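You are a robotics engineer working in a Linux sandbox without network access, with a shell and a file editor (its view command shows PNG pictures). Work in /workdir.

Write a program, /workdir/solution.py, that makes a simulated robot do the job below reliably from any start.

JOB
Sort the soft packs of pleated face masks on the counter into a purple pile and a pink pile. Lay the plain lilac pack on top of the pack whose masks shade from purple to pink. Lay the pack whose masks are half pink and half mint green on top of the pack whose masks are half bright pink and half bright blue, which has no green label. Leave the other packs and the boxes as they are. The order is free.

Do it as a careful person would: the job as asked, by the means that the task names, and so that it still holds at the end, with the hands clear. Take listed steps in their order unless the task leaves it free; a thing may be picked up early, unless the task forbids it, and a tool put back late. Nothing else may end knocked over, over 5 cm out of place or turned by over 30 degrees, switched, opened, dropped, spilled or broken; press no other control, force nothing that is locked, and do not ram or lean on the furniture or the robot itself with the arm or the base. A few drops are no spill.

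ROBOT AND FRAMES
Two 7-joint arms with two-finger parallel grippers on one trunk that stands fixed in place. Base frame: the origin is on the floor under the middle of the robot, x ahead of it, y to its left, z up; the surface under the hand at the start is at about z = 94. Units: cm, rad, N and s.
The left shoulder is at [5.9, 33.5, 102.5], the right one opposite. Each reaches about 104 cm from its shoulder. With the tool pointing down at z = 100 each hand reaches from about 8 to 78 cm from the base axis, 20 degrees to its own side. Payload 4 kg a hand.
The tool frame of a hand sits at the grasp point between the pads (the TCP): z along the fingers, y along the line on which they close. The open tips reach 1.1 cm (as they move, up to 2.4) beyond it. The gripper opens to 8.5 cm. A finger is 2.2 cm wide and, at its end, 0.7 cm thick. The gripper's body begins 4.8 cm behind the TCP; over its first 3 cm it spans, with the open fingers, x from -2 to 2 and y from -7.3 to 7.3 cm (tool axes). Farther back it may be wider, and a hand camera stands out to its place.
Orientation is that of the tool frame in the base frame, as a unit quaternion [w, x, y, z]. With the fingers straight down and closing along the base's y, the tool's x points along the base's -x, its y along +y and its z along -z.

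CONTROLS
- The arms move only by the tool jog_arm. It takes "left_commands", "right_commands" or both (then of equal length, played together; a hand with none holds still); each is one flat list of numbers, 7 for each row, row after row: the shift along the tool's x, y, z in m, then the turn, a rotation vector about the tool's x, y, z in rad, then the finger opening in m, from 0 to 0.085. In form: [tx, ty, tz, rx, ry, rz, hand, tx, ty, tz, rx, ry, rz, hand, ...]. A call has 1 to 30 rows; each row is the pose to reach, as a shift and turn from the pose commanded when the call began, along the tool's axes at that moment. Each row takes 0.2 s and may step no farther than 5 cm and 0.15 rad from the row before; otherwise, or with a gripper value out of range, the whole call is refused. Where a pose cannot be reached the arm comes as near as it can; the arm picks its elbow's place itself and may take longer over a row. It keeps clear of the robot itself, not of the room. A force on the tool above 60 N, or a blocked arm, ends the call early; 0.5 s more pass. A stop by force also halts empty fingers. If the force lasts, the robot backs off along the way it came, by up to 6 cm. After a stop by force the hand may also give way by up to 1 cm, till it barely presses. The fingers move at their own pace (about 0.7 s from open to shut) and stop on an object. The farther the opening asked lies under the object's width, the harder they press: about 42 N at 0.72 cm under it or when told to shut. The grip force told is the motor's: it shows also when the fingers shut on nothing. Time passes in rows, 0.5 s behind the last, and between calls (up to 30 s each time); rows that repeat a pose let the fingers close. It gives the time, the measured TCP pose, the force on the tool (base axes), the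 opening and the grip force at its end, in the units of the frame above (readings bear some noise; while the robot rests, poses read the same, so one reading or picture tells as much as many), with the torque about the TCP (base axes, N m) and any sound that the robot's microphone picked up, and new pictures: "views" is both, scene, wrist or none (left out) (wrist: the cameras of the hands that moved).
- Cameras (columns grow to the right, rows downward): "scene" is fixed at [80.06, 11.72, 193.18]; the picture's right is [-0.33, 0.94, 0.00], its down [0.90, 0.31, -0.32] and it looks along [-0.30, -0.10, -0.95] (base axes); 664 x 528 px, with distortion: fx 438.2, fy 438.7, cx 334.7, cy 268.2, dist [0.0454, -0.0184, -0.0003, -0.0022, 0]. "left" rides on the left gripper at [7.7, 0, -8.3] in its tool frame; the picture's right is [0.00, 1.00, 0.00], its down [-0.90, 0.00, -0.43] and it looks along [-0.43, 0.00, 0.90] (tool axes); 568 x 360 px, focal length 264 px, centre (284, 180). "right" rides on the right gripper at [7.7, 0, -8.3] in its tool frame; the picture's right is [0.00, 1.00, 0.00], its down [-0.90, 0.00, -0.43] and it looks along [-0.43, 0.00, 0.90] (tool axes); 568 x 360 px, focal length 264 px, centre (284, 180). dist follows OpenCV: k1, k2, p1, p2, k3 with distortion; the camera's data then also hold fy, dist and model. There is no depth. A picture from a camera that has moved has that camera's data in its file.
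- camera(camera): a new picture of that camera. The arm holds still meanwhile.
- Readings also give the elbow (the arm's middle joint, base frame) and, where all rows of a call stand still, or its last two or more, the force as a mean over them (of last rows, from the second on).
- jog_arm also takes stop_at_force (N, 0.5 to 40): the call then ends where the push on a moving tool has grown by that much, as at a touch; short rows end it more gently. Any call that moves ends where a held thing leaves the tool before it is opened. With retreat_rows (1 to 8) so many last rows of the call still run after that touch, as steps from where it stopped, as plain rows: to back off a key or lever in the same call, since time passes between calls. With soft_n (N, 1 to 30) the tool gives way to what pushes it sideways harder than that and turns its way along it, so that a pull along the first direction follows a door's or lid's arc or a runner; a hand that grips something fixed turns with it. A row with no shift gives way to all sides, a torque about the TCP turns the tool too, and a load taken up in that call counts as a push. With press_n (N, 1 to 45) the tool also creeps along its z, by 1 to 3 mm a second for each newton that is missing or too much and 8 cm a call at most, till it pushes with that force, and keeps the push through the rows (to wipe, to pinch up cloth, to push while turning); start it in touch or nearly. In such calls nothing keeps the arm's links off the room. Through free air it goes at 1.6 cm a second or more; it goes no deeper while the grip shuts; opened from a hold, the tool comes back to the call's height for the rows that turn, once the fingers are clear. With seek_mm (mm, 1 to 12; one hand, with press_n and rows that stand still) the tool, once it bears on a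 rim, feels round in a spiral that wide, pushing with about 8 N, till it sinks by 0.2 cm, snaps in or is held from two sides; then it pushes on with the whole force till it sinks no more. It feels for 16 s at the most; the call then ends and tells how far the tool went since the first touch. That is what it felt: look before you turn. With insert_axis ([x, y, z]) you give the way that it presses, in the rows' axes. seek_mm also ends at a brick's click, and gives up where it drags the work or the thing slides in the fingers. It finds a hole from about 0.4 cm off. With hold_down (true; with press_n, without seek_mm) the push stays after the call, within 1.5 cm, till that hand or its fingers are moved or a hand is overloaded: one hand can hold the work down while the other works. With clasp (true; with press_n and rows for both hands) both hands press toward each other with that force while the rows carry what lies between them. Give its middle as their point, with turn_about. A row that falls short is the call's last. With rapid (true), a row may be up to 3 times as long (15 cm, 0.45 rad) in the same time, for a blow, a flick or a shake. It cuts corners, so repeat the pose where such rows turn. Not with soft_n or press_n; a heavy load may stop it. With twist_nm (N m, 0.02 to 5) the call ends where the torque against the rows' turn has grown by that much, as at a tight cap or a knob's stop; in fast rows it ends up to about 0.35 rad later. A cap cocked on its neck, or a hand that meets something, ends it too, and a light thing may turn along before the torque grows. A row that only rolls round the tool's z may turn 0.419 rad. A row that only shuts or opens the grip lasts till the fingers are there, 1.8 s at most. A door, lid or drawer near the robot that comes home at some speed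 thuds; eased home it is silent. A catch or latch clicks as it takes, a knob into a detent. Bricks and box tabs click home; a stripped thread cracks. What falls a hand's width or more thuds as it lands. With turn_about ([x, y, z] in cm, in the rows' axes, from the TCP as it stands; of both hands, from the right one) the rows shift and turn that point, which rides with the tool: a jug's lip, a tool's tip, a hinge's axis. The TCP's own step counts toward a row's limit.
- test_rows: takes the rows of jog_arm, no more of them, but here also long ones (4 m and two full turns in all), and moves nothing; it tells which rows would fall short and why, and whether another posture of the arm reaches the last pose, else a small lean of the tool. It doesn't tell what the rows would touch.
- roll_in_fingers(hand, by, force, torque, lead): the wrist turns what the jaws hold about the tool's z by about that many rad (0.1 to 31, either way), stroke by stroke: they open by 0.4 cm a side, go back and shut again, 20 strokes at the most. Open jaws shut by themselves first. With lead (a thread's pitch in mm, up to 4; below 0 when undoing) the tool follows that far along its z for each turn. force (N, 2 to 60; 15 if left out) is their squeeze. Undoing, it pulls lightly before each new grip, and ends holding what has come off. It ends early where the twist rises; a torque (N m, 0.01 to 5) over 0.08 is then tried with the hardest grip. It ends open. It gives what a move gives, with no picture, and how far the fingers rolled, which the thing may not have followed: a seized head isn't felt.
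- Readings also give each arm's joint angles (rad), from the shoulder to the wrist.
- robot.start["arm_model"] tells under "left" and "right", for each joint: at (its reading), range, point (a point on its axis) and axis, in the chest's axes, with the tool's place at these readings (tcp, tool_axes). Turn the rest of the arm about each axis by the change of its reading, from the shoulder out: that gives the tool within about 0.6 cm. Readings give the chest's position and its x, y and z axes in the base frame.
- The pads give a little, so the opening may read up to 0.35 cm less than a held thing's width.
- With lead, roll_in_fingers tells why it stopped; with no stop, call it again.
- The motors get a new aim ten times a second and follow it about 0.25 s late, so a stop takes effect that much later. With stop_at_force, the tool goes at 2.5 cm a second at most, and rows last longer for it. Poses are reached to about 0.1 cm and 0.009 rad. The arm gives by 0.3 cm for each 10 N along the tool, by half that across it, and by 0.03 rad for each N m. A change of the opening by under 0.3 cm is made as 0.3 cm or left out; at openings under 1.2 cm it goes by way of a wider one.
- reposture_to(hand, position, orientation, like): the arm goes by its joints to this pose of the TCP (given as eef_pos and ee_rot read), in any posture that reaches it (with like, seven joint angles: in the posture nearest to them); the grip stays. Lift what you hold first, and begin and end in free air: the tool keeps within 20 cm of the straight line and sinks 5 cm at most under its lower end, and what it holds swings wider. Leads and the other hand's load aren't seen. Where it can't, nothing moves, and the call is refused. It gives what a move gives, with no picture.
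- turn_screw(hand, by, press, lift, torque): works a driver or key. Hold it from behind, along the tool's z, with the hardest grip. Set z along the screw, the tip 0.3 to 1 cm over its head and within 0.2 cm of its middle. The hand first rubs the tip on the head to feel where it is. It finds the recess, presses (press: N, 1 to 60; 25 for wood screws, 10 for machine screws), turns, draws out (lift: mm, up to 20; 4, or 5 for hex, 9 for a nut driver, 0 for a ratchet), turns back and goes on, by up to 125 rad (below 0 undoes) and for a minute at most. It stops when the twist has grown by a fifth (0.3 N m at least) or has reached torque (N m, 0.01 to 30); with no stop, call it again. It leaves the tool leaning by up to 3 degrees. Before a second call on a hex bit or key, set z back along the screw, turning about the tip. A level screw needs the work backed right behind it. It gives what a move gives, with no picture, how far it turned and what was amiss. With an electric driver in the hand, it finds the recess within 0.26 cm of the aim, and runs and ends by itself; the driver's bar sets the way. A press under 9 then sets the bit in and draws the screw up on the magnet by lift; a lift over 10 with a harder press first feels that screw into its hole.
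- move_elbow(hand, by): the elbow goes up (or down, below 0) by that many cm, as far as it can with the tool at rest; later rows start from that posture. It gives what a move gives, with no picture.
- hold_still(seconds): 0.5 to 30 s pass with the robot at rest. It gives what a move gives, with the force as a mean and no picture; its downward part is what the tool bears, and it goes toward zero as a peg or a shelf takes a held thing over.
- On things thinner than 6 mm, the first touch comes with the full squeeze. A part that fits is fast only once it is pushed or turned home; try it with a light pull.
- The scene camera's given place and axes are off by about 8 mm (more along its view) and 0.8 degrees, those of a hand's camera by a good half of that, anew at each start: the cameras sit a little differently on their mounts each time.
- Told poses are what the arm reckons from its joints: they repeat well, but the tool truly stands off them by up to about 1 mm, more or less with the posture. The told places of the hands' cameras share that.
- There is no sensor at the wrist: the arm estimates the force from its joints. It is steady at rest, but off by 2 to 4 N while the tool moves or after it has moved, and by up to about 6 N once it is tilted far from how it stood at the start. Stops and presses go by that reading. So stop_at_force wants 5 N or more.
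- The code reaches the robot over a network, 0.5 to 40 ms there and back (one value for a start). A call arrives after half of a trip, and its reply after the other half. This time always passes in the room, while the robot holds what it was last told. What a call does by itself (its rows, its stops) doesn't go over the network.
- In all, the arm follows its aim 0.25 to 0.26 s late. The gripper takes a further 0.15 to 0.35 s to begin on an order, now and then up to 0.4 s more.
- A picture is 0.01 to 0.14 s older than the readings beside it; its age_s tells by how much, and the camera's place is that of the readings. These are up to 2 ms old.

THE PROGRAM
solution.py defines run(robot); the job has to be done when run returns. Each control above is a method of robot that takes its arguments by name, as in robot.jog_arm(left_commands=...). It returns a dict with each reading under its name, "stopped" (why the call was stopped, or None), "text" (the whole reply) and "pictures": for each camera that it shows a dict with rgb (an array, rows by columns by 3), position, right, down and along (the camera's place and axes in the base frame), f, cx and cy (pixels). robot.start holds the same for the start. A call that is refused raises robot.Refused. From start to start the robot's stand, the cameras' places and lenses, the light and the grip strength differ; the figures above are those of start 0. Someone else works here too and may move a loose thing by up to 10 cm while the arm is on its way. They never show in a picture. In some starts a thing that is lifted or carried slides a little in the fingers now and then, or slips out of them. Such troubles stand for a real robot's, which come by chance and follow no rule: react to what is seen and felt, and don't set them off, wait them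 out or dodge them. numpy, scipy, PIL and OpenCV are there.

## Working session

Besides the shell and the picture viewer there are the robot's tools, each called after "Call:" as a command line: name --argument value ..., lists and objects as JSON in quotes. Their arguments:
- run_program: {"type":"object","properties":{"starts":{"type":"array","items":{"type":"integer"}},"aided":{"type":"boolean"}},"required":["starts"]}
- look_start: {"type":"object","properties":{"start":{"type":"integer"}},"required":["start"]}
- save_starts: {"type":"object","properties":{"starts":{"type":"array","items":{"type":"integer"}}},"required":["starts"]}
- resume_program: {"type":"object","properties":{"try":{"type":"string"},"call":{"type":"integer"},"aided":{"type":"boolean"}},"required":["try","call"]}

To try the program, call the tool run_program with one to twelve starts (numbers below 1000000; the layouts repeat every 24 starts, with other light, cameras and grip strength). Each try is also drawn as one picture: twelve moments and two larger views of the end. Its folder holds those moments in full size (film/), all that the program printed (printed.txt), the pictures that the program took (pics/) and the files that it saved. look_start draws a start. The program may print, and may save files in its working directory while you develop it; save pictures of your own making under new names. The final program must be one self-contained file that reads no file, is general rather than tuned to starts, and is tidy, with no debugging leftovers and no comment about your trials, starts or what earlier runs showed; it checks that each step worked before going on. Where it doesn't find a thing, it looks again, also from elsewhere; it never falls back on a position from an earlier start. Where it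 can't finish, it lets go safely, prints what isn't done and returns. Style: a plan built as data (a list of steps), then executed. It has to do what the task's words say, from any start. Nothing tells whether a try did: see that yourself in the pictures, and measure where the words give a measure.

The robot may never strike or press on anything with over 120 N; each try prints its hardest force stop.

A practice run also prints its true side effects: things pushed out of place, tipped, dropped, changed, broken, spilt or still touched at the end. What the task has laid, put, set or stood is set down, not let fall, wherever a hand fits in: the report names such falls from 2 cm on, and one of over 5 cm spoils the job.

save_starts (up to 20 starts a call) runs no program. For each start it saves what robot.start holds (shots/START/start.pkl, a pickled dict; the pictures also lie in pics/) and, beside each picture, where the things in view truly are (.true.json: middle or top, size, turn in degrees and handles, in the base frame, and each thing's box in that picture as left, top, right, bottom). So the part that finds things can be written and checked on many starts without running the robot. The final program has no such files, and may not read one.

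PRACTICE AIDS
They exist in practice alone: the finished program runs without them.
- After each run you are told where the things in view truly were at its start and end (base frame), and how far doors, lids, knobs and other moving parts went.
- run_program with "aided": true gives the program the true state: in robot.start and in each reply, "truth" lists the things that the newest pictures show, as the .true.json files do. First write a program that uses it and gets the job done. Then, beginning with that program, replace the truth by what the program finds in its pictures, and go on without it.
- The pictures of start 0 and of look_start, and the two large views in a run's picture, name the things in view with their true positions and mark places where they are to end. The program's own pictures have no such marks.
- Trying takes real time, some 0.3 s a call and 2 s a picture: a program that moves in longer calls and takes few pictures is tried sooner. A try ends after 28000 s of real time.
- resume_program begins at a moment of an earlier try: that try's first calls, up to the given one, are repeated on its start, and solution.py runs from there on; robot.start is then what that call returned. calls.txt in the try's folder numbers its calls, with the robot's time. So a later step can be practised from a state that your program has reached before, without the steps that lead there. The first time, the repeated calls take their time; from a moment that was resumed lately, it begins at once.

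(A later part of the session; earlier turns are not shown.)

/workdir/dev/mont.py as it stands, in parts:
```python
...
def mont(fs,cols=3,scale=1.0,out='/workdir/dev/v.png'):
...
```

Call:
run_program --starts '[100,101,102,103,104,105,106,107,108,109,110,111]'

```text
start 100: the program ran to its end; ended at 112 s after 65 calls; force stops 0; side effects: none; picture: runs/068_start100/film.png
truly, at the start (base frame, cm): lilac mask pack middle [40.0, 22.0, 101.3], turned -90.0 degrees; purple and pink mask pack middle [71.6, -4.8, 96.2], turned 23.0 degrees; pink and green mask pack middle [40.1, -6.0, 100.5], turned -90.0 degrees; pink and blue mask pack middle [78.2, 21.3, 96.0], turned 101.0 degrees; soap box middle [38.5, 22.0, 99.1], turned -90.0 degrees; soap box middle [45.5, 22.0, 99.1], turned -90.0 degrees; pink sweets box middle [38.5, -6.0, 96.7], turned 0.0 degrees; soap box middle [38.5, 22.0, 95.7], turned -90.0 degrees; berry chew bar middle [40.5, -6.0, 95.2], turned 0.0 degrees; soap box middle [45.5, 22.0, 95.7], turned -90.0 degrees; berry chew bar middle [43.0, -6.0, 95.2], turned 1.0 degrees; kitchen scale tare button middle [45.9, 42.5, 95.9], slid to -0.0 (shut 0.0, open 0.2); kitchen scale middle [54.5, 48.0, 94.9], turned -90.0 degrees
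truly, at the end (base frame, cm): lilac mask pack middle [71.7, -5.7, 97.0]; purple and pink mask pack middle [71.5, -4.8, 95.7]; pink and green mask pack middle [78.6, 21.4, 96.2]; pink and blue mask pack middle [77.9, 21.3, 95.3]; kitchen scale tare button middle [45.9, 42.5, 95.9], slid to -0.0 (shut 0.0, open 0.2); kitchen scale middle [54.5, 48.0, 94.9], turned -90.0 degrees; soap box middle [45.5, 22.0, 99.1], turned -90.0 degrees; soap box middle [38.5, 22.0, 99.1], turned -90.0 degrees; soap box middle [45.5, 22.0, 95.7], turned -90.0 degrees; soap box middle [38.5, 22.0, 95.7], turned -90.0 degrees
truly, parts that move: kitchen scale tare button slides from 0 (shut) to 2 (open) mm: -0 at the start, -0 to -0 on the way, -0 at the end
Done: the lilac pack on the purple and pink pack.
Done: the pink and green pack on the pink and blue pack.

start 101: the program ran to its end; ended at 116 s after 68 calls; force stops 0; side effects: none; picture: runs/068_start101/film.png
truly, at the start (base frame, cm): lilac mask pack middle [35.0, 17.0, 101.3], turned -90.0 degrees; purple and pink mask pack middle [66.6, -9.8, 96.2], turned 23.0 degrees; pink and green mask pack middle [35.1, -11.0, 100.5], turned -90.0 degrees; pink and blue mask pack middle [73.2, 16.3, 96.0], turned 101.0 degrees; soap box middle [40.5, 17.0, 99.1], turned -90.0 degrees; soap box middle [40.5, 17.0, 95.7], turned -90.0 degrees; soap box middle [33.5, 17.0, 95.7], turned -90.0 degrees; pink sweets box middle [33.5, -11.0, 96.7], turned 0.0 degrees; kitchen scale tare button middle [40.9, 37.5, 95.9], slid to -0.0 (shut 0.0, open 0.2); kitchen scale middle [49.5, 43.0, 94.9], turned -90.0 degrees; green-label mask pack middle [67.0, -2.0, 95.5], turned 6.0 degrees; green-label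 mask pack middle [69.4, 27.8, 95.2], turned 95.0 degrees; kids mask pack middle [78.2, -11.2, 96.4], turned 128.0 degrees; kids mask pack middle [73.7, -42.8, 94.6], turned 76.0 degrees; white mask pack middle [82.1, 18.7, 95.8], turned -170.0 degrees
truly, at the end (base frame, cm): lilac mask pack middle [67.0, -10.9, 97.4]; purple and pink mask pack middle [66.3, -9.9, 96.1], turned 24.0 degrees; pink and green mask pack middle [73.9, 16.2, 97.1]; pink and blue mask pack middle [72.9, 16.6, 95.9], turned 100.0 degrees; kitchen scale tare button middle [40.9, 37.5, 95.9], slid to -0.0 (shut 0.0, open 0.2); kitchen scale middle [49.5, 43.0, 94.9], turned -90.0 degrees; soap box middle [40.5, 17.0, 99.1], turned -90.0 degrees; soap box middle [33.5, 17.0, 99.1], turned -90.0 degrees; soap box middle [40.5, 17.0, 95.7], turned -90.0 degrees; soap box middle [33.5, 17.0, 95.7], turned -90.0 degrees
truly, parts that move: kitchen scale tare button slides from 0 (shut) to 2 (open) mm: -0 at the start, -0 to -0 on the way, -0 at the end
Done: the lilac pack on the purple and pink pack.
Done: the pink and green pack on the pink and blue pack.

start 102: the program ran to its end; ended at 125 s after 73 calls; force stops 0; side effects: none; picture: runs/068_start102/film.png
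truly, at the start (base frame, cm): lilac mask pack middle [45.0, 17.0, 101.3], turned -90.0 degrees; purple and pink mask pack middle [76.6, -9.8, 96.2], turned 23.0 degrees; pink and green mask pack middle [45.1, -11.0, 100.5], turned -90.0 degrees; pink and blue mask pack middle [83.2, 16.3, 96.0], turned 101.0 degrees; soap box middle [43.5, 17.0, 99.1], turned -90.0 degrees; soap box middle [50.5, 17.0, 99.1], turned -90.0 degrees; soap box middle [43.5, 17.0, 95.7], turned -90.0 degrees; soap box middle [50.5, 17.0, 95.7], turned -90.0 degrees; pink sweets box middle [43.5, -11.0, 96.7], turned 0.0 degrees; kitchen scale tare button middle [50.9, 37.5, 95.9], slid to -0.0 (shut 0.0, open 0.2); berry chew bar middle [45.5, -11.0, 95.2], turned 0.0 degrees; berry chew bar middle [48.0, -11.0, 95.2], turned 1.0 degrees; kitchen scale middle [59.5, 43.0, 94.9], turned -90.0 degrees
truly, at the end (base frame, cm): lilac mask pack middle [76.6, -10.8, 96.6]; purple and pink mask pack middle [76.2, -9.5, 95.9]; pink and green mask pack middle [81.6, 17.8, 96.8]; pink and blue mask pack middle [81.3, 16.8, 95.8], turned 102.0 degrees; kitchen scale tare button middle [50.9, 37.5, 95.9], slid to -0.0 (shut 0.0, open 0.2); kitchen scale middle [59.5, 43.0, 94.9], turned -90.0 degrees; soap box middle [43.5, 17.0, 99.1], turned -90.0 degrees; soap box middle [50.5, 17.0, 99.1], turned -90.0 degrees; soap box middle [43.5, 17.0, 95.7], turned -90.0 degrees; soap box middle [50.5, 17.0, 95.7], turned -90.0 degrees; pink sweets box middle [43.5, -11.0, 96.7], turned 0.0 degrees
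truly, parts that move: kitchen scale tare button slides from 0 (shut) to 2 (open) mm: -0 at the start, -0 to -0 on the way, -0 at the end
Done: the lilac pack on the purple and pink pack.
Done: the pink and green pack on the pink and blue pack.

start 103: the program ran to its end; ended at 115 s after 67 calls; force stops 0; side effects: none; picture: runs/068_start103/film.png
truly, at the start (base frame, cm): lilac mask pack middle [40.0, 17.0, 101.3], turned -90.0 degrees; purple and pink mask pack middle [71.6, -9.8, 96.2], turned 23.0 degrees; pink and green mask pack middle [40.1, -11.0, 100.5], turned -90.0 degrees; pink and blue mask pack middle [78.2, 16.3, 96.0], turned 101.0 degrees; soap box middle [38.5, 17.0, 99.1], turned -90.0 degrees; soap box middle [45.5, 17.0, 99.1], turned -90.0 degrees; pink sweets box middle [38.5, -11.0, 96.7], turned 0.0 degrees; soap box middle [38.5, 17.0, 95.7], turned -90.0 degrees; soap box middle [45.5, 17.0, 95.7], turned -90.0 degrees; kitchen scale tare button middle [45.9, 37.5, 95.9], slid to -0.0 (shut 0.0, open 0.2); kitchen scale middle [54.5, 43.0, 94.9], turned -90.0 degrees; green-label mask pack middle [74.4, 27.8, 95.2], turned 95.0 degrees; green-label mask pack middle [72.0, -2.0, 95.5], turned 6.0 degrees
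truly, at the end (base frame, cm): lilac mask pack middle [72.0, -9.9, 97.4]; purple and pink mask pack middle [71.3, -9.9, 96.1], turned 24.0 degrees; pink and green mask pack middle [78.4, 17.3, 96.9]; pink and blue mask pack middle [78.0, 16.6, 95.9], turned 101.0 degrees; kitchen scale tare button middle [45.9, 37.5, 95.9], slid to -0.0 (shut 0.0, open 0.2); kitchen scale middle [54.5, 43.0, 94.9], turned -90.0 degrees; soap box middle [45.5, 17.0, 99.1], turned -90.0 degrees; soap box middle [38.5, 17.0, 99.1], turned -90.0 degrees; soap box middle [45.5, 17.0, 95.7], turned -90.0 degrees; soap box middle [38.5, 17.0, 95.7], turned -90.0 degrees; pink sweets box middle [38.5, -11.0, 96.7], turned 0.0 degrees
truly, parts that move: kitchen scale tare button slides from 0 (shut) to 2 (open) mm: -0 at the start, -0 to -0 on the way, -0 at the end
Done: the lilac pack on the purple and pink pack.
Done: the pink and green pack on the pink and blue pack.

start 104: the program ran to its end; ended at 133 s after 66 calls; force stops 0; side effects: none; picture: runs/068_start104/film.png
truly, at the start (base frame, cm): lilac mask pack middle [40.0, 22.0, 101.3], turned -90.0 degrees; purple and pink mask pack middle [71.6, -4.8, 96.2], turned 23.0 degrees; pink and green mask pack middle [40.1, -6.0, 100.5], turned -90.0 degrees; pink and blue mask pack middle [78.2, 21.3, 96.0], turned 101.0 degrees; pink sweets box middle [38.5, -6.0, 96.7], turned 0.0 degrees; berry chew bar middle [43.0, -6.0, 95.2], turned 1.0 degrees; berry chew bar middle [40.5, -6.0, 95.2], turned 0.0 degrees; soap box middle [45.5, 22.0, 99.1], turned -90.0 degrees; soap box middle [45.5, 22.0, 95.7], turned -90.0 degrees; green-label mask pack middle [72.0, 3.0, 95.5], turned 6.0 degrees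; kitchen scale tare button middle [45.9, 42.5, 95.9], slid to -0.0 (shut 0.0, open 0.2); kids mask pack middle [83.2, -6.2, 96.4], turned 128.0 degrees
truly, at the end (base frame, cm): lilac mask pack middle [71.5, -5.5, 97.3]; purple and pink mask pack middle [71.3, -4.9, 96.1], turned 24.0 degrees; pink and green mask pack middle [78.6, 20.9, 97.1]; pink and blue mask pack middle [78.0, 21.7, 96.0], turned 100.0 degrees; kitchen scale tare button middle [45.9, 42.5, 95.9], slid to -0.0 (shut 0.0, open 0.2); kitchen scale middle [54.5, 48.0, 94.9], turned -90.0 degrees; soap box middle [45.5, 22.0, 99.1], turned -90.0 degrees; soap box middle [38.5, 22.0, 99.1], turned -90.0 degrees; soap box middle [45.5, 22.0, 95.7], turned -90.0 degrees; soap box middle [38.5, 22.0, 95.7], turned -90.0 degrees
truly, parts that move: kitchen scale tare button slides from 0 (shut) to 2 (open) mm: -0 at the start, -0 to -0 on the way, -0 at the end
Done: the lilac pack on the purple and pink pack.
Done: the pink and green pack on the pink and blue pack.

start 105: the program ran to its end; ended at 118 s after 68 calls; force stops 0; side effects: none; picture: runs/068_start105/film.png
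truly, at the start (base frame, cm): lilac mask pack middle [35.0, 17.0, 101.3], turned -90.0 degrees; purple and pink mask pack middle [66.6, -9.8, 96.2], turned 23.0 degrees; pink and green mask pack middle [35.1, -11.0, 100.5], turned -90.0 degrees; pink and blue mask pack middle [73.2, 16.3, 96.0], turned 101.0 degrees; soap box middle [40.5, 17.0, 99.1], turned -90.0 degrees; soap box middle [40.5, 17.0, 95.7], turned -90.0 degrees; pink sweets box middle [33.5, -11.0, 96.7], turned 0.0 degrees; kitchen scale tare button middle [40.9, 37.5, 95.9], slid to -0.0 (shut 0.0, open 0.2); kitchen scale middle [49.5, 43.0, 94.9], turned -90.0 degrees; green-label mask pack middle [67.0, -2.1, 95.5], turned 6.0 degrees; green-label mask pack middle [69.4, 27.8, 95.2], turned 95.0 degrees; kids mask pack middle [78.2, -11.2, 96.4], turned 128.0 degrees; white mask pack middle [80.8, 1.5, 95.3], turned -167.0 degrees
truly, at the end (base frame, cm): lilac mask pack middle [67.3, -9.7, 96.8]; purple and pink mask pack middle [66.4, -9.8, 95.9]; pink and green mask pack middle [73.4, 17.3, 97.0]; pink and blue mask pack middle [73.1, 16.5, 96.0], turned 100.0 degrees; kitchen scale tare button middle [40.9, 37.5, 95.9], slid to -0.0 (shut 0.0, open 0.2); kitchen scale middle [49.5, 43.0, 94.9], turned -90.0 degrees; soap box middle [40.5, 17.0, 99.1], turned -90.0 degrees; soap box middle [33.5, 17.0, 99.1], turned -90.0 degrees; soap box middle [40.5, 17.0, 95.7], turned -90.0 degrees; soap box middle [33.5, 17.0, 95.7], turned -90.0 degrees
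truly, parts that move: kitchen scale tare button slides from 0 (shut) to 2 (open) mm: -0 at the start, -0 to -0 on the way, -0 at the end
Done: the lilac pack on the purple and pink pack.
Done: the pink and green pack on the pink and blue pack.

start 106: the program ran to its end; ended at 117 s after 68 calls; force stops 0; side effects: none; picture: runs/068_start106/film.png
truly, at the start (base frame, cm): lilac mask pack middle [45.0, 17.0, 101.3], turned -90.0 degrees; purple and pink mask pack middle [76.6, -9.8, 96.2], turned 23.0 degrees; pink and green mask pack middle [45.1, -11.0, 100.5], turned -90.0 degrees; pink and blue mask pack middle [83.2, 16.3, 96.0], turned 101.0 degrees; soap box middle [43.5, 17.0, 99.1], turned -90.0 degrees; soap box middle [50.5, 17.0, 99.1], turned -90.0 degrees; soap box middle [43.5, 17.0, 95.7], turned -90.0 degrees; soap box middle [50.5, 17.0, 95.7], turned -90.0 degrees; pink sweets box middle [43.5, -11.0, 96.7], turned 0.0 degrees; berry chew bar middle [45.5, -11.0, 95.2], turned 0.0 degrees; berry chew bar middle [48.0, -11.0, 95.2], turned 1.0 degrees; kitchen scale tare button middle [50.9, 37.5, 95.9], slid to -0.0 (shut 0.0, open 0.2); kitchen scale middle [59.5, 43.0, 94.9], turned -90.0 degrees; green-label mask pack middle [79.4, 27.8, 95.2], turned 95.0 degrees
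truly, at the end (base frame, cm): lilac mask pack middle [77.9, -10.0, 97.5]; purple and pink mask pack middle [76.4, -9.9, 96.1], turned 24.0 degrees; pink and green mask pack middle [83.3, 16.5, 97.0]; pink and blue mask pack middle [83.0, 16.6, 95.9], turned 101.0 degrees; kitchen scale tare button middle [50.9, 37.5, 95.9], slid to -0.0 (shut 0.0, open 0.2); kitchen scale middle [59.5, 43.0, 94.9], turned -90.0 degrees; soap box middle [43.5, 17.0, 99.1], turned -90.0 degrees; soap box middle [50.5, 17.0, 99.1], turned -90.0 degrees; soap box middle [43.5, 17.0, 95.7], turned -90.0 degrees; soap box middle [50.5, 17.0, 95.7], turned -90.0 degrees; pink sweets box middle [43.5, -11.0, 96.7], turned 0.0 degrees
truly, parts that move: kitchen scale tare button slides from 0 (shut) to 2 (open) mm: -0 at the start, -0 to -0 on the way, -0 at the end
Done: the lilac pack on the purple and pink pack.
Done: the pink and green pack on the pink and blue pack.

start 107: the program ran to its end; ended at 112 s after 67 calls; force stops 0; side effects: none; picture: runs/068_start107/film.png
truly, at the start (base frame, cm): lilac mask pack middle [40.0, 17.0, 101.3], turned -90.0 degrees; purple and pink mask pack middle [71.6, -9.8, 96.2], turned 23.0 degrees; pink and green mask pack middle [40.1, -11.0, 100.5], turned -90.0 degrees; pink and blue mask pack middle [78.2, 16.3, 96.0], turned 101.0 degrees; soap box middle [38.5, 17.0, 99.1], turned -90.0 degrees; soap box middle [45.5, 17.0, 99.1], turned -90.0 degrees; soap box middle [38.5, 17.0, 95.7], turned -90.0 degrees; soap box middle [45.5, 17.0, 95.7], turned -90.0 degrees; pink sweets box middle [38.5, -11.0, 96.7], turned 0.0 degrees; kitchen scale tare button middle [45.9, 37.5, 95.9], slid to -0.0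 (shut 0.0, open 0.2); kitchen scale middle [54.5, 43.0, 94.9], turned -90.0 degrees; green-label mask pack middle [74.4, 27.8, 95.2], turned 95.0 degrees; green-label mask pack middle [72.0, -2.1, 95.5], turned 6.0 degrees
truly, at the end (base frame, cm): lilac mask pack middle [71.1, -9.6, 97.3]; purple and pink mask pack middle [71.4, -9.9, 96.1], turned 24.0 degrees; pink and green mask pack middle [78.3, 16.2, 97.0]; pink and blue mask pack middle [78.1, 16.6, 95.9], turned 100.0 degrees; kitchen scale tare button middle [45.9, 37.5, 95.9], slid to -0.0 (shut 0.0, open 0.2); kitchen scale middle [54.5, 43.0, 94.9], turned -90.0 degrees; soap box middle [45.5, 17.0, 99.1], turned -90.0 degrees; soap box middle [38.5, 17.0, 99.1], turned -90.0 degrees; soap box middle [45.5, 17.0, 95.7], turned -90.0 degrees; soap box middle [38.5, 17.0, 95.7], turned -90.0 degrees; pink sweets box middle [38.5, -11.0, 96.7], turned 0.0 degrees
truly, parts that move: kitchen scale tare button slides from 0 (shut) to 2 (open) mm: -0 at the start, -0 to -0 on the way, -0 at the end
Done: the lilac pack on the purple and pink pack.
Done: the pink and green pack on the pink and blue pack.

start 108: the program ran to its end; ended at 121 s after 65 calls; force stops 0; side effects: none; picture: runs/068_start108/film.png
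truly, at the start (base frame, cm): lilac mask pack middle [40.0, 22.0, 101.3], turned -90.0 degrees; purple and pink mask pack middle [71.6, -4.8, 96.2], turned 23.0 degrees; pink and green mask pack middle [40.1, -6.0, 100.5], turned -90.0 degrees; pink and blue mask pack middle [78.2, 21.3, 96.0], turned 101.0 degrees; pink sweets box middle [38.5, -6.0, 96.7], turned 0.0 degrees; berry chew bar middle [40.5, -6.0, 95.2], turned 0.0 degrees; berry chew bar middle [43.0, -6.0, 95.2], turned 1.0 degrees; soap box middle [38.5, 22.0, 99.1], turned -90.0 degrees; soap box middle [45.5, 22.0, 99.1], turned -90.0 degrees; soap box middle [38.5, 22.0, 95.7], turned -90.0 degrees; soap box middle [45.5, 22.0, 95.7], turned -90.0 degrees; kitchen scale tare button middle [45.9, 42.5, 95.9], slid to -0.0 (shut 0.0, open 0.2); green-label mask pack middle [72.0, 2.9, 95.5], turned 6.0 degrees
truly, at the end (base frame, cm): lilac mask pack middle [71.9, -4.8, 97.4]; purple and pink mask pack middle [71.3, -4.9, 96.1], turned 24.0 degrees; pink and green mask pack middle [78.7, 21.3, 97.0]; pink and blue mask pack middle [78.0, 21.6, 95.9], turned 100.0 degrees; kitchen scale tare button middle [45.9, 42.5, 95.9], slid to -0.0 (shut 0.0, open 0.2); kitchen scale middle [54.5, 48.0, 94.9], turned -90.0 degrees; soap box middle [45.5, 22.0, 99.1], turned -90.0 degrees; soap box middle [38.5, 22.0, 99.1], turned -90.0 degrees; soap box middle [45.5, 22.0, 95.7], turned -90.0 degrees; soap box middle [38.5, 22.0, 95.7], turned -90.0 degrees
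truly, parts that move: kitchen scale tare button slides from 0 (shut) to 2 (open) mm: -0 at the start, -0 to -0 on the way, -0 at the end
Done: the lilac pack on the purple and pink pack.
Done: the pink and green pack on the pink and blue pack.

start 109: the program ran to its end; ended at 118 s after 68 calls; force stops 0; side effects: none; picture: runs/068_start109/film.png
truly, at the start (base frame, cm): lilac mask pack middle [35.0, 17.0, 101.3], turned -90.0 degrees; purple and pink mask pack middle [66.6, -9.8, 96.2], turned 23.0 degrees; pink and green mask pack middle [35.1, -11.0, 100.5], turned -90.0 degrees; pink and blue mask pack middle [73.2, 16.3, 96.0], turned 101.0 degrees; soap box middle [40.5, 17.0, 99.1], turned -90.0 degrees; soap box middle [33.5, 17.0, 99.1], turned -90.0 degrees; soap box middle [40.5, 17.0, 95.7], turned -90.0 degrees; soap box middle [33.5, 17.0, 95.7], turned -90.0 degrees; kitchen scale tare button middle [40.9, 37.5, 95.9], slid to -0.0 (shut 0.0, open 0.2); pink sweets box middle [33.5, -11.0, 96.7], turned 0.0 degrees; kitchen scale middle [49.5, 43.0, 94.9], turned -90.0 degrees; green-label mask pack middle [69.4, 27.8, 95.2], turned 95.0 degrees; green-label mask pack middle [67.0, -2.1, 95.5], turned 6.0 degrees; white mask pack middle [82.1, 18.7, 95.8], turned -170.0 degrees
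truly, at the end (base frame, cm): lilac mask pack middle [65.4, -10.0, 97.2]; purple and pink mask pack middle [66.4, -9.9, 96.1], turned 24.0 degrees; pink and green mask pack middle [73.5, 16.5, 97.0]; pink and blue mask pack middle [73.0, 16.6, 95.9], turned 100.0 degrees; kitchen scale tare button middle [40.9, 37.5, 95.9], slid to -0.0 (shut 0.0, open 0.2); kitchen scale middle [49.5, 43.0, 94.9], turned -90.0 degrees; soap box middle [40.5, 17.0, 99.1], turned -90.0 degrees; soap box middle [33.5, 17.0, 99.1], turned -90.0 degrees; soap box middle [40.5, 17.0, 95.7], turned -90.0 degrees
truly, parts that move: kitchen scale tare button slides from 0 (shut) to 2 (open) mm: -0 at the start, -0 to -0 on the way, -0 at the end
Done: the lilac pack on the purple and pink pack.
Done: the pink and green pack on the pink and blue pack.

start 110: the program ran to its end; ended at 114 s after 66 calls; force stops 0; side effects: none; picture: runs/068_start110/film.png
truly, at the start (base frame, cm): lilac mask pack middle [45.0, 17.0, 101.3], turned -90.0 degrees; purple and pink mask pack middle [76.6, -9.8, 96.2], turned 23.0 degrees; pink and green mask pack middle [45.1, -11.0, 100.5], turned -90.0 degrees; pink and blue mask pack middle [83.2, 16.3, 96.0], turned 101.0 degrees; soap box middle [43.5, 17.0, 99.1], turned -90.0 degrees; soap box middle [50.5, 17.0, 99.1], turned -90.0 degrees; soap box middle [43.5, 17.0, 95.7], turned -90.0 degrees; soap box middle [50.5, 17.0, 95.7], turned -90.0 degrees; pink sweets box middle [43.5, -11.0, 96.7], turned 0.0 degrees; berry chew bar middle [45.5, -11.0, 95.2], turned 0.0 degrees; berry chew bar middle [48.0, -11.0, 95.2], turned 1.0 degrees; kitchen scale tare button middle [50.9, 37.5, 95.9], slid to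 -0.0 (shut 0.0, open 0.2); kitchen scale middle [59.5, 43.0, 94.9], turned -90.0 degrees; green-label mask pack middle [79.4, 27.8, 95.2], turned 95.0 degrees; green-label mask pack middle [77.0, -2.1, 95.5], turned 6.0 degrees
truly, at the end (base frame, cm): lilac mask pack middle [75.8, -10.8, 96.4]; purple and pink mask pack middle [75.4, -10.1, 95.6]; pink and green mask pack middle [81.9, 16.7, 96.2]; pink and blue mask pack middle [81.2, 16.6, 95.3]; kitchen scale tare button middle [50.9, 37.5, 95.9], slid to -0.0 (shut 0.0, open 0.2); kitchen scale middle [59.5, 43.0, 94.9], turned -90.0 degrees; soap box middle [43.5, 17.0, 99.1], turned -90.0 degrees; soap box middle [50.5, 17.0, 99.1], turned -90.0 degrees; soap box middle [43.5, 17.0, 95.7], turned -90.0 degrees; soap box middle [50.5, 17.0, 95.7], turned -90.0 degrees; pink sweets box middle [43.5, -11.0, 96.7], turned 0.0 degrees
truly, parts that move: kitchen scale tare button slides from 0 (shut) to 2 (open) mm: -0 at the start, -0 to -0 on the way, -0 at the end
Done: the lilac pack on the purple and pink pack.
Done: the pink and green pack on the pink and blue pack.

start 111: the program ran to its end; ended at 136 s after 68 calls; force stops 0; side effects: none; picture: runs/068_start111/film.png
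truly, at the start (base frame, cm): lilac mask pack middle [40.0, 17.0, 101.3], turned -90.0 degrees; purple and pink mask pack middle [71.6, -9.8, 96.2], turned 23.0 degrees; pink and green mask pack middle [40.1, -11.0, 100.5], turned -90.0 degrees; pink and blue mask pack middle [78.2, 16.3, 96.0], turned 101.0 degrees; pink sweets box middle [38.5, -11.0, 96.7], turned 0.0 degrees; berry chew bar middle [43.0, -11.0, 95.2], turned 1.0 degrees; berry chew bar middle [40.5, -11.0, 95.2], turned 0.0 degrees; soap box middle [45.5, 17.0, 99.1], turned -90.0 degrees; soap box middle [45.5, 17.0, 95.7], turned -90.0 degrees; kitchen scale tare button middle [45.9, 37.5, 95.9], slid to -0.0 (shut 0.0, open 0.2); green-label mask pack middle [72.0, -2.0, 95.5], turned 6.0 degrees; kitchen scale middle [54.5, 43.0, 94.9], turned -90.0 degrees
truly, at the end (base frame, cm): lilac mask pack middle [69.7, -11.2, 96.9]; purple and pink mask pack middle [71.3, -9.9, 96.1], turned 24.0 degrees; pink and green mask pack middle [74.8, 16.0, 96.7]; pink and blue mask pack middle [77.9, 16.6, 96.0], turned 101.0 degrees; kitchen scale tare button middle [45.9, 37.5, 95.9], slid to -0.0 (shut 0.0, open 0.2); kitchen scale middle [54.5, 43.0, 94.9], turned -90.0 degrees; soap box middle [45.5, 17.0, 99.1], turned -90.0 degrees; soap box middle [38.5, 17.0, 99.1], turned -90.0 degrees; soap box middle [45.5, 17.0, 95.7], turned -90.0 degrees; soap box middle [38.5, 17.0, 95.7], turned -90.0 degrees; pink sweets box middle [38.5, -11.0, 96.7], turned 0.0 degrees
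truly, parts that move: kitchen scale tare button slides from 0 (shut) to 2 (open) mm: -0 at the start, -0 to -0 on the way, -0 at the end
Done: the lilac pack on the purple and pink pack.
Done: the pink and green pack on the pink and blue pack.
```

View /workdir/runs/068_start111/film.png

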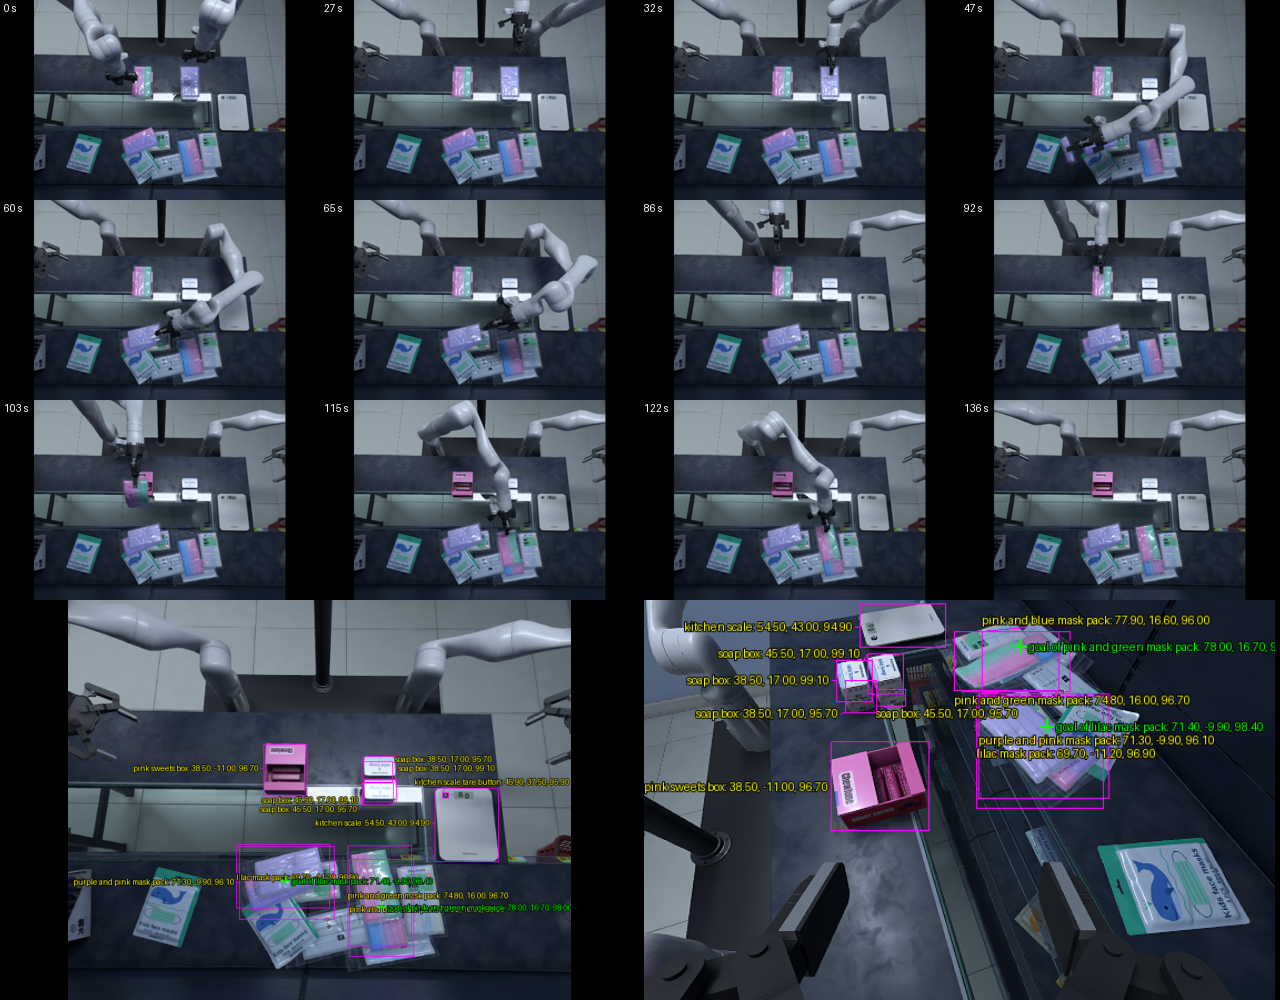

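```bash
cd /workdir; ls runs/068_start111 runs/068_start111/film runs/068_start111/pics; cat dev/mont.py; cat dev/pm.py; cat runs/068_start111/calls.txt | cut -c1-150
```

```text
runs/068_start111:
calls.txt
film
film.png
pics
printed.txt
solution.py

runs/068_start111/film:
00_0s.png
01_27s.png
02_32s.png
03_47s.png
04_60s.png
05_65s.png
06_86s.png
07_92s.png
08_103s.png
09_115s.png
10_122s.png
11_136s.png

runs/068_start111/pics:
000_left.json
000_left.png
000_right.json
000_right.png
000_scene.json
000_scene.png
005_left.json
005_left.png
006_right.json
006_right.png
009_left.json
009_left.png
010_right.json
010_right.png
013_left.json
013_left.png
014_right.json
014_right.png
016_left.json
016_left.png
022_right.json
022_right.png
024_left.json
024_left.png
025_right.json
025_right.png
031_right.json
031_right.png
036_right.json
036_right.png
042_left.json
042_left.png
043_right.json
043_right.png
044_left.json
044_left.png
045_right.json
045_right.png
048_left.json
048_left.png
049_right.json
049_right.png
052_right.json
052_right.png
053_left.json
053_left.png
055_right.json
055_right.png
063_left.json
063_left.png
065_left.json
065_left.png
066_right.json
066_right.png
072_left.json
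072_left.png
077_left.json
077_left.png
082_left.json
082_left.png
083_right.json
083_right.png
084_left.json
084_left.png
085_right.json
085_right.png
import cv2,numpy as np,sys
def mont(fs,cols=3,scale=1.0,out='/workdir/dev/v.png'):
    ims=[cv2.imread(f) if isinstance(f,str) else f for f in fs]
    for f,i in zip(fs,ims):
        if isinstance(f,str):cv2.putText(i,f.split('/')[-1][:-4],(3,14),0,.5,(0,255,255),1)
    H=max(i.shape[0] for i in ims);W=max(i.shape[1] for i in ims)
    ims=[cv2.copyMakeBorder(i,0,H-i.shape[0],0,W-i.shape[1],0) for i in ims]
    while len(ims)%cols:ims.append(np.zeros_like(ims[0]))
    m=np.vstack([np.hstack(ims[i:i+cols]) for i in range(0,len(ims),cols)])
    cv2.imwrite(out,cv2.resize(m,None,fx=scale,fy=scale,interpolation=cv2.INTER_AREA if scale<1 else cv2.INTER_CUBIC))
if __name__=='__main__':mont(sys.argv[3:],int(sys.argv[1]),float(sys.argv[2]))
import sys;sys.path.insert(0,'/workdir/dev')
from lg import *;from mont import mont;import cv2
L=load(sys.argv[1]);I=[int(a)-1 for a in sys.argv[2:]] or [i for i,l in enumerate(L) if l['pic']]
ims=[np.ascontiguousarray((255*(L[i]['pic']['rgb'][...,::-1]/255)**.7).astype('uint8')) for i in I]
for i,m in zip(I,ims):cv2.putText(m,f"{i+1} {L[i]['step']} {L[i]['cam']}",(3,14),0,.5,(0,255,255))
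mont(ims,3,1)
1 5.7 s reposture_to
2 6.6 s jog_arm
3 10.5 s reposture_to
4 10.6 s camera
5 10.6 s camera
6 26.5 s reposture_to
7 26.6 s camera
8 26.6 s camera
9 26.9 s test_rows
10 28.4 s jog_arm
11 28.5 s camera
12 28.5 s camera
13 30.6 s jog_arm
14 30.6 s camera
15 32.1 s jog_arm
16 37.0 s jog_arm
17 42.3 s jog_arm
18 42.4 s camera
19 47.1 s jog_arm
20 47.2 s camera
21 47.2 s camera
22 47.4 s test_rows
23 53.9 s jog_arm
24 54.9 s jog_arm
25 54.9 s camera
26 57.4 s jog_arm
27 59.7 s jog_arm
28 61.6 s jog_arm
29 61.7 s camera
30 64.7 s jog_arm
31 66.0 s jog_arm
32 69.9 s reposture_to
33 69.9 s camera
34 70.0 s camera
35 70.3 s camera
36 70.4 s camera
37 86.1 s reposture_to
38 86.2 s camera
39 86.2 s camera
40 86.6 s test_rows
41 88.1 s jog_arm
42 88.1 s camera
43 88.2 s camera
44 90.2 s jog_arm
45 90.3 s camera
46 91.5 s jog_arm
47 95.9 s jog_arm
48 97.6 s jog_arm
49 102.8 s jog_arm
50 102.8 s camera
51 108.0 s jog_arm
52 108.0 s camera
53 108.0 s camera
54 108.2 s test_rows
55 114.7 s jog_arm
56 115.7 s jog_arm
57 115.7 s camera
58 118.0 s jog_arm
59 120.3 s jog_arm
60 122.3 s jog_arm
61 122.3 s camera
62 125.3 s jog_arm
63 126.6 s jog_arm
64 135.7 s reposture_to
65 135.8 s camera
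66 135.8 s camera
67 136.2 s camera
68 136.2 s camera
```

```bash
cd /workdir/dev; cat > ends.py <<'E'
import sys,glob,cv2,numpy as np
from mont import mont
ims=[]
for d in sorted(glob.glob(f'/workdir/runs/{sys.argv[1]}*')):
    f=sorted(glob.glob(d+'/film/*.png'))[-1]
    i=cv2.imread(f);H,W=i.shape[:2]
    i=i[int(H*.5):,int(W*.22):int(W*.86)]
    i=(255*(i/255)**.75).astype('uint8').copy()
    cv2.putText(i,d.split('_start')[-1],(3,14),0,.5,(0,255,255));ims.append(i)
mont(ims,3,1.2)
E
python3 ends.py 068; python3 - <<'E'
import sys;sys.path.insert(0,'/workdir/dev')
from mont import mont
d='/workdir/runs/068_start111/'
mont([d+'pics/072_left.png',d+'pics/077_left.png',d+'pics/082_left.png',d+'pics/083_right.png',d+'pics/031_right.png',d+'pics/036_right.png'],2,1.3,'/workdir/dev/m0.png')
E
```

```text
(no output)
```

View /workdir/dev/v.png

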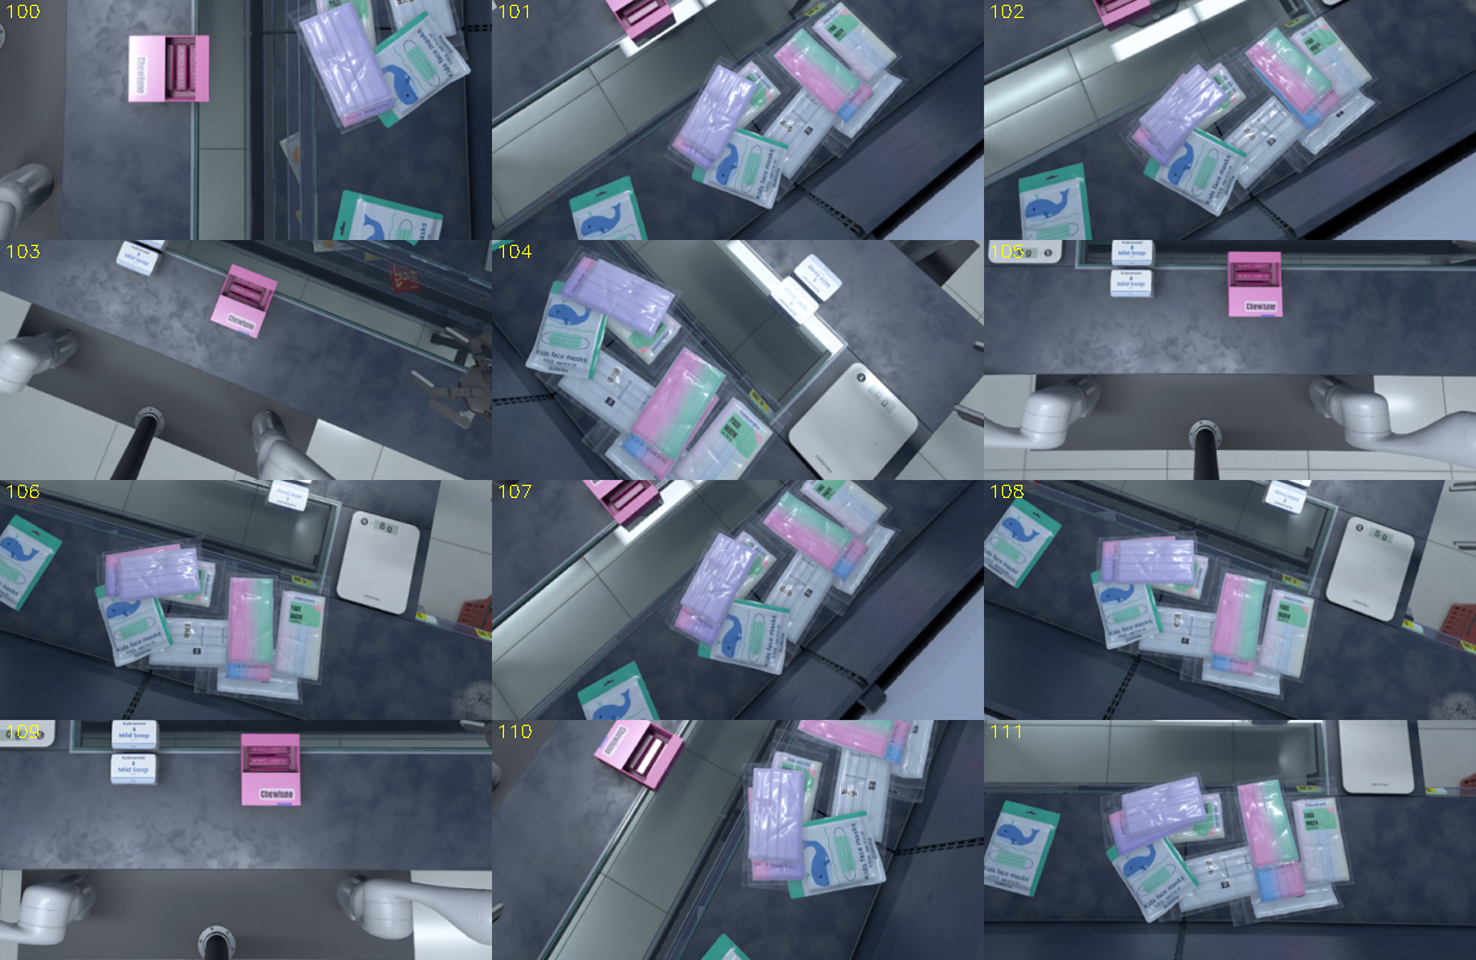

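View /workdir/dev/m0.png

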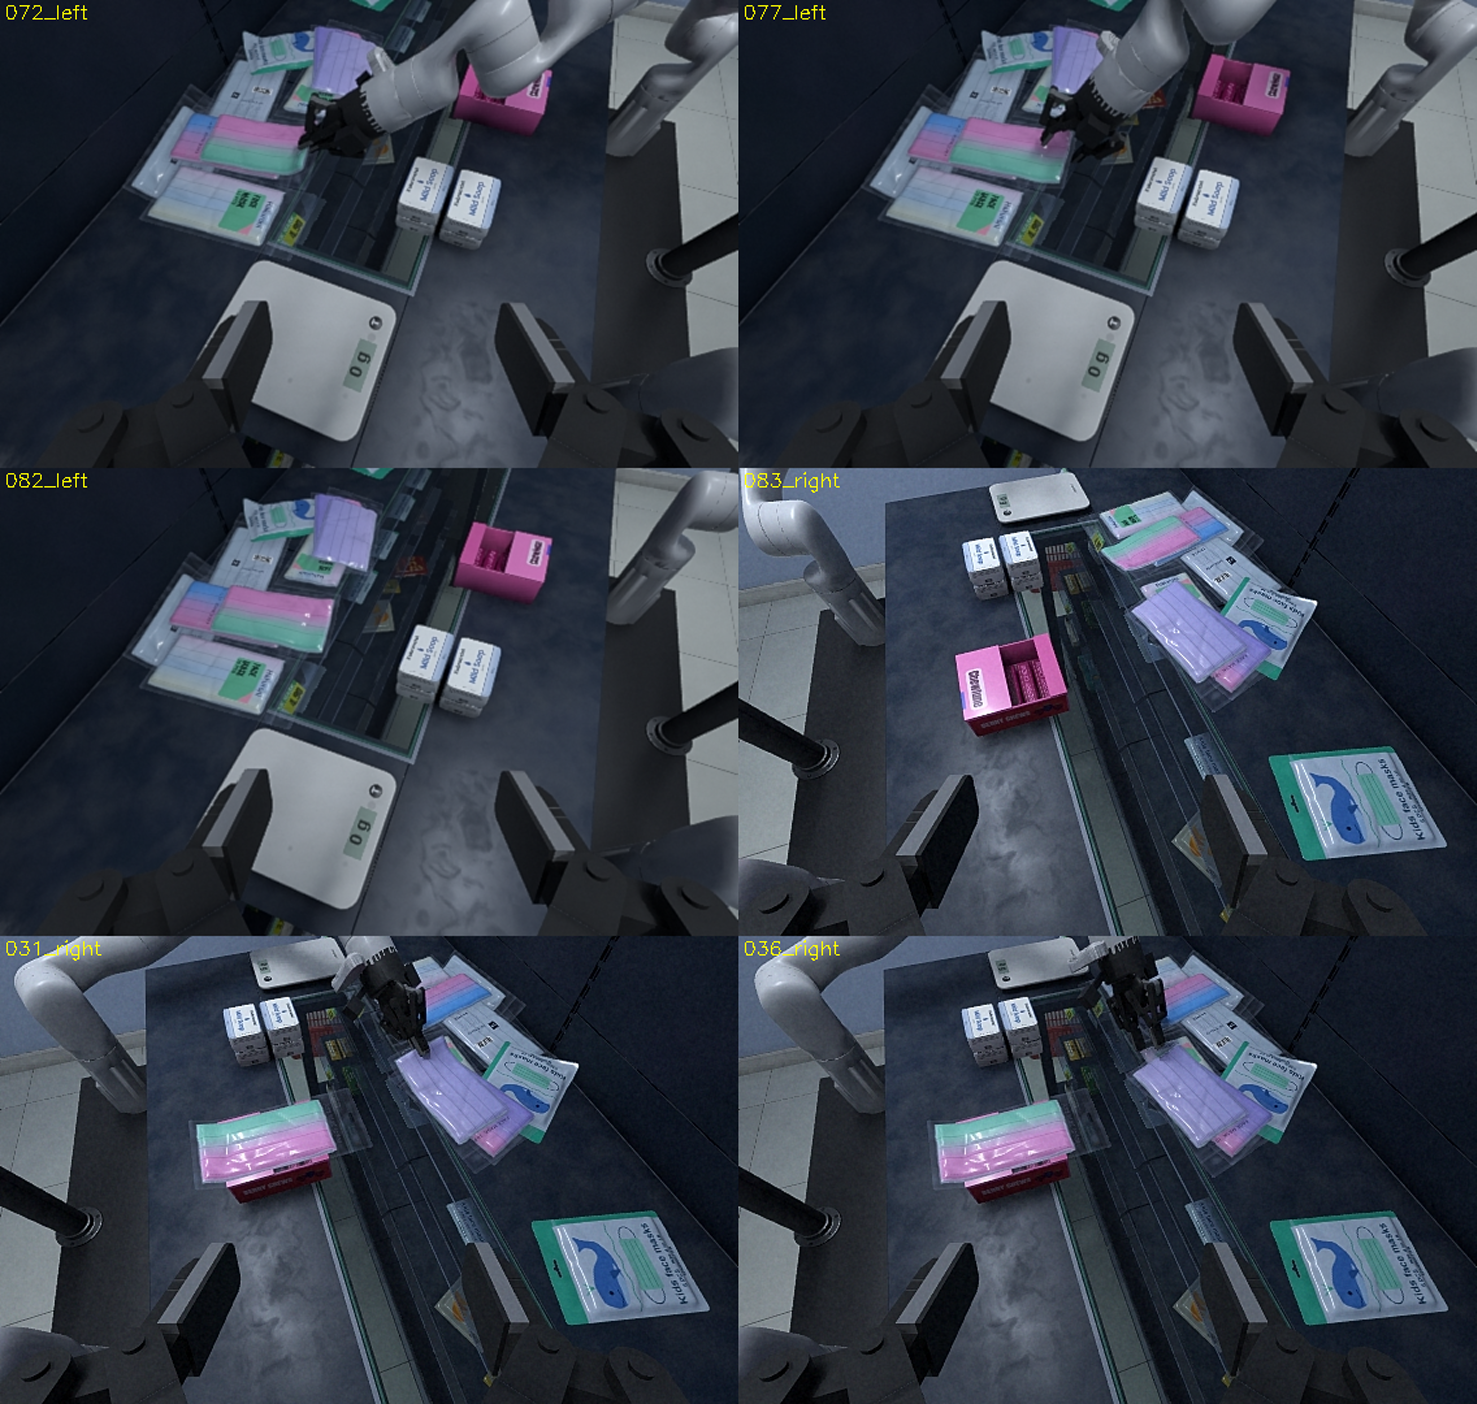

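```bash
cd /workdir/dev; cat > ends.py <<'E'
import sys,glob,cv2,numpy as np
from mont import mont
ims=[]
for d in sorted(glob.glob(f'/workdir/runs/{sys.argv[1]}*')):
    f=sorted(glob.glob(d+'/pics/*_left.png'))[-1]
    i=cv2.imread(f)[0:230,40:400]
    i=(255*(i/255)**.75).astype('uint8').copy()
    cv2.putText(i,d.split('_start')[-1],(3,14),0,.5,(0,255,255));ims.append(i)
mont(ims,4,1.0)
E
python3 ends.py 068
```

```text
(no output)
```

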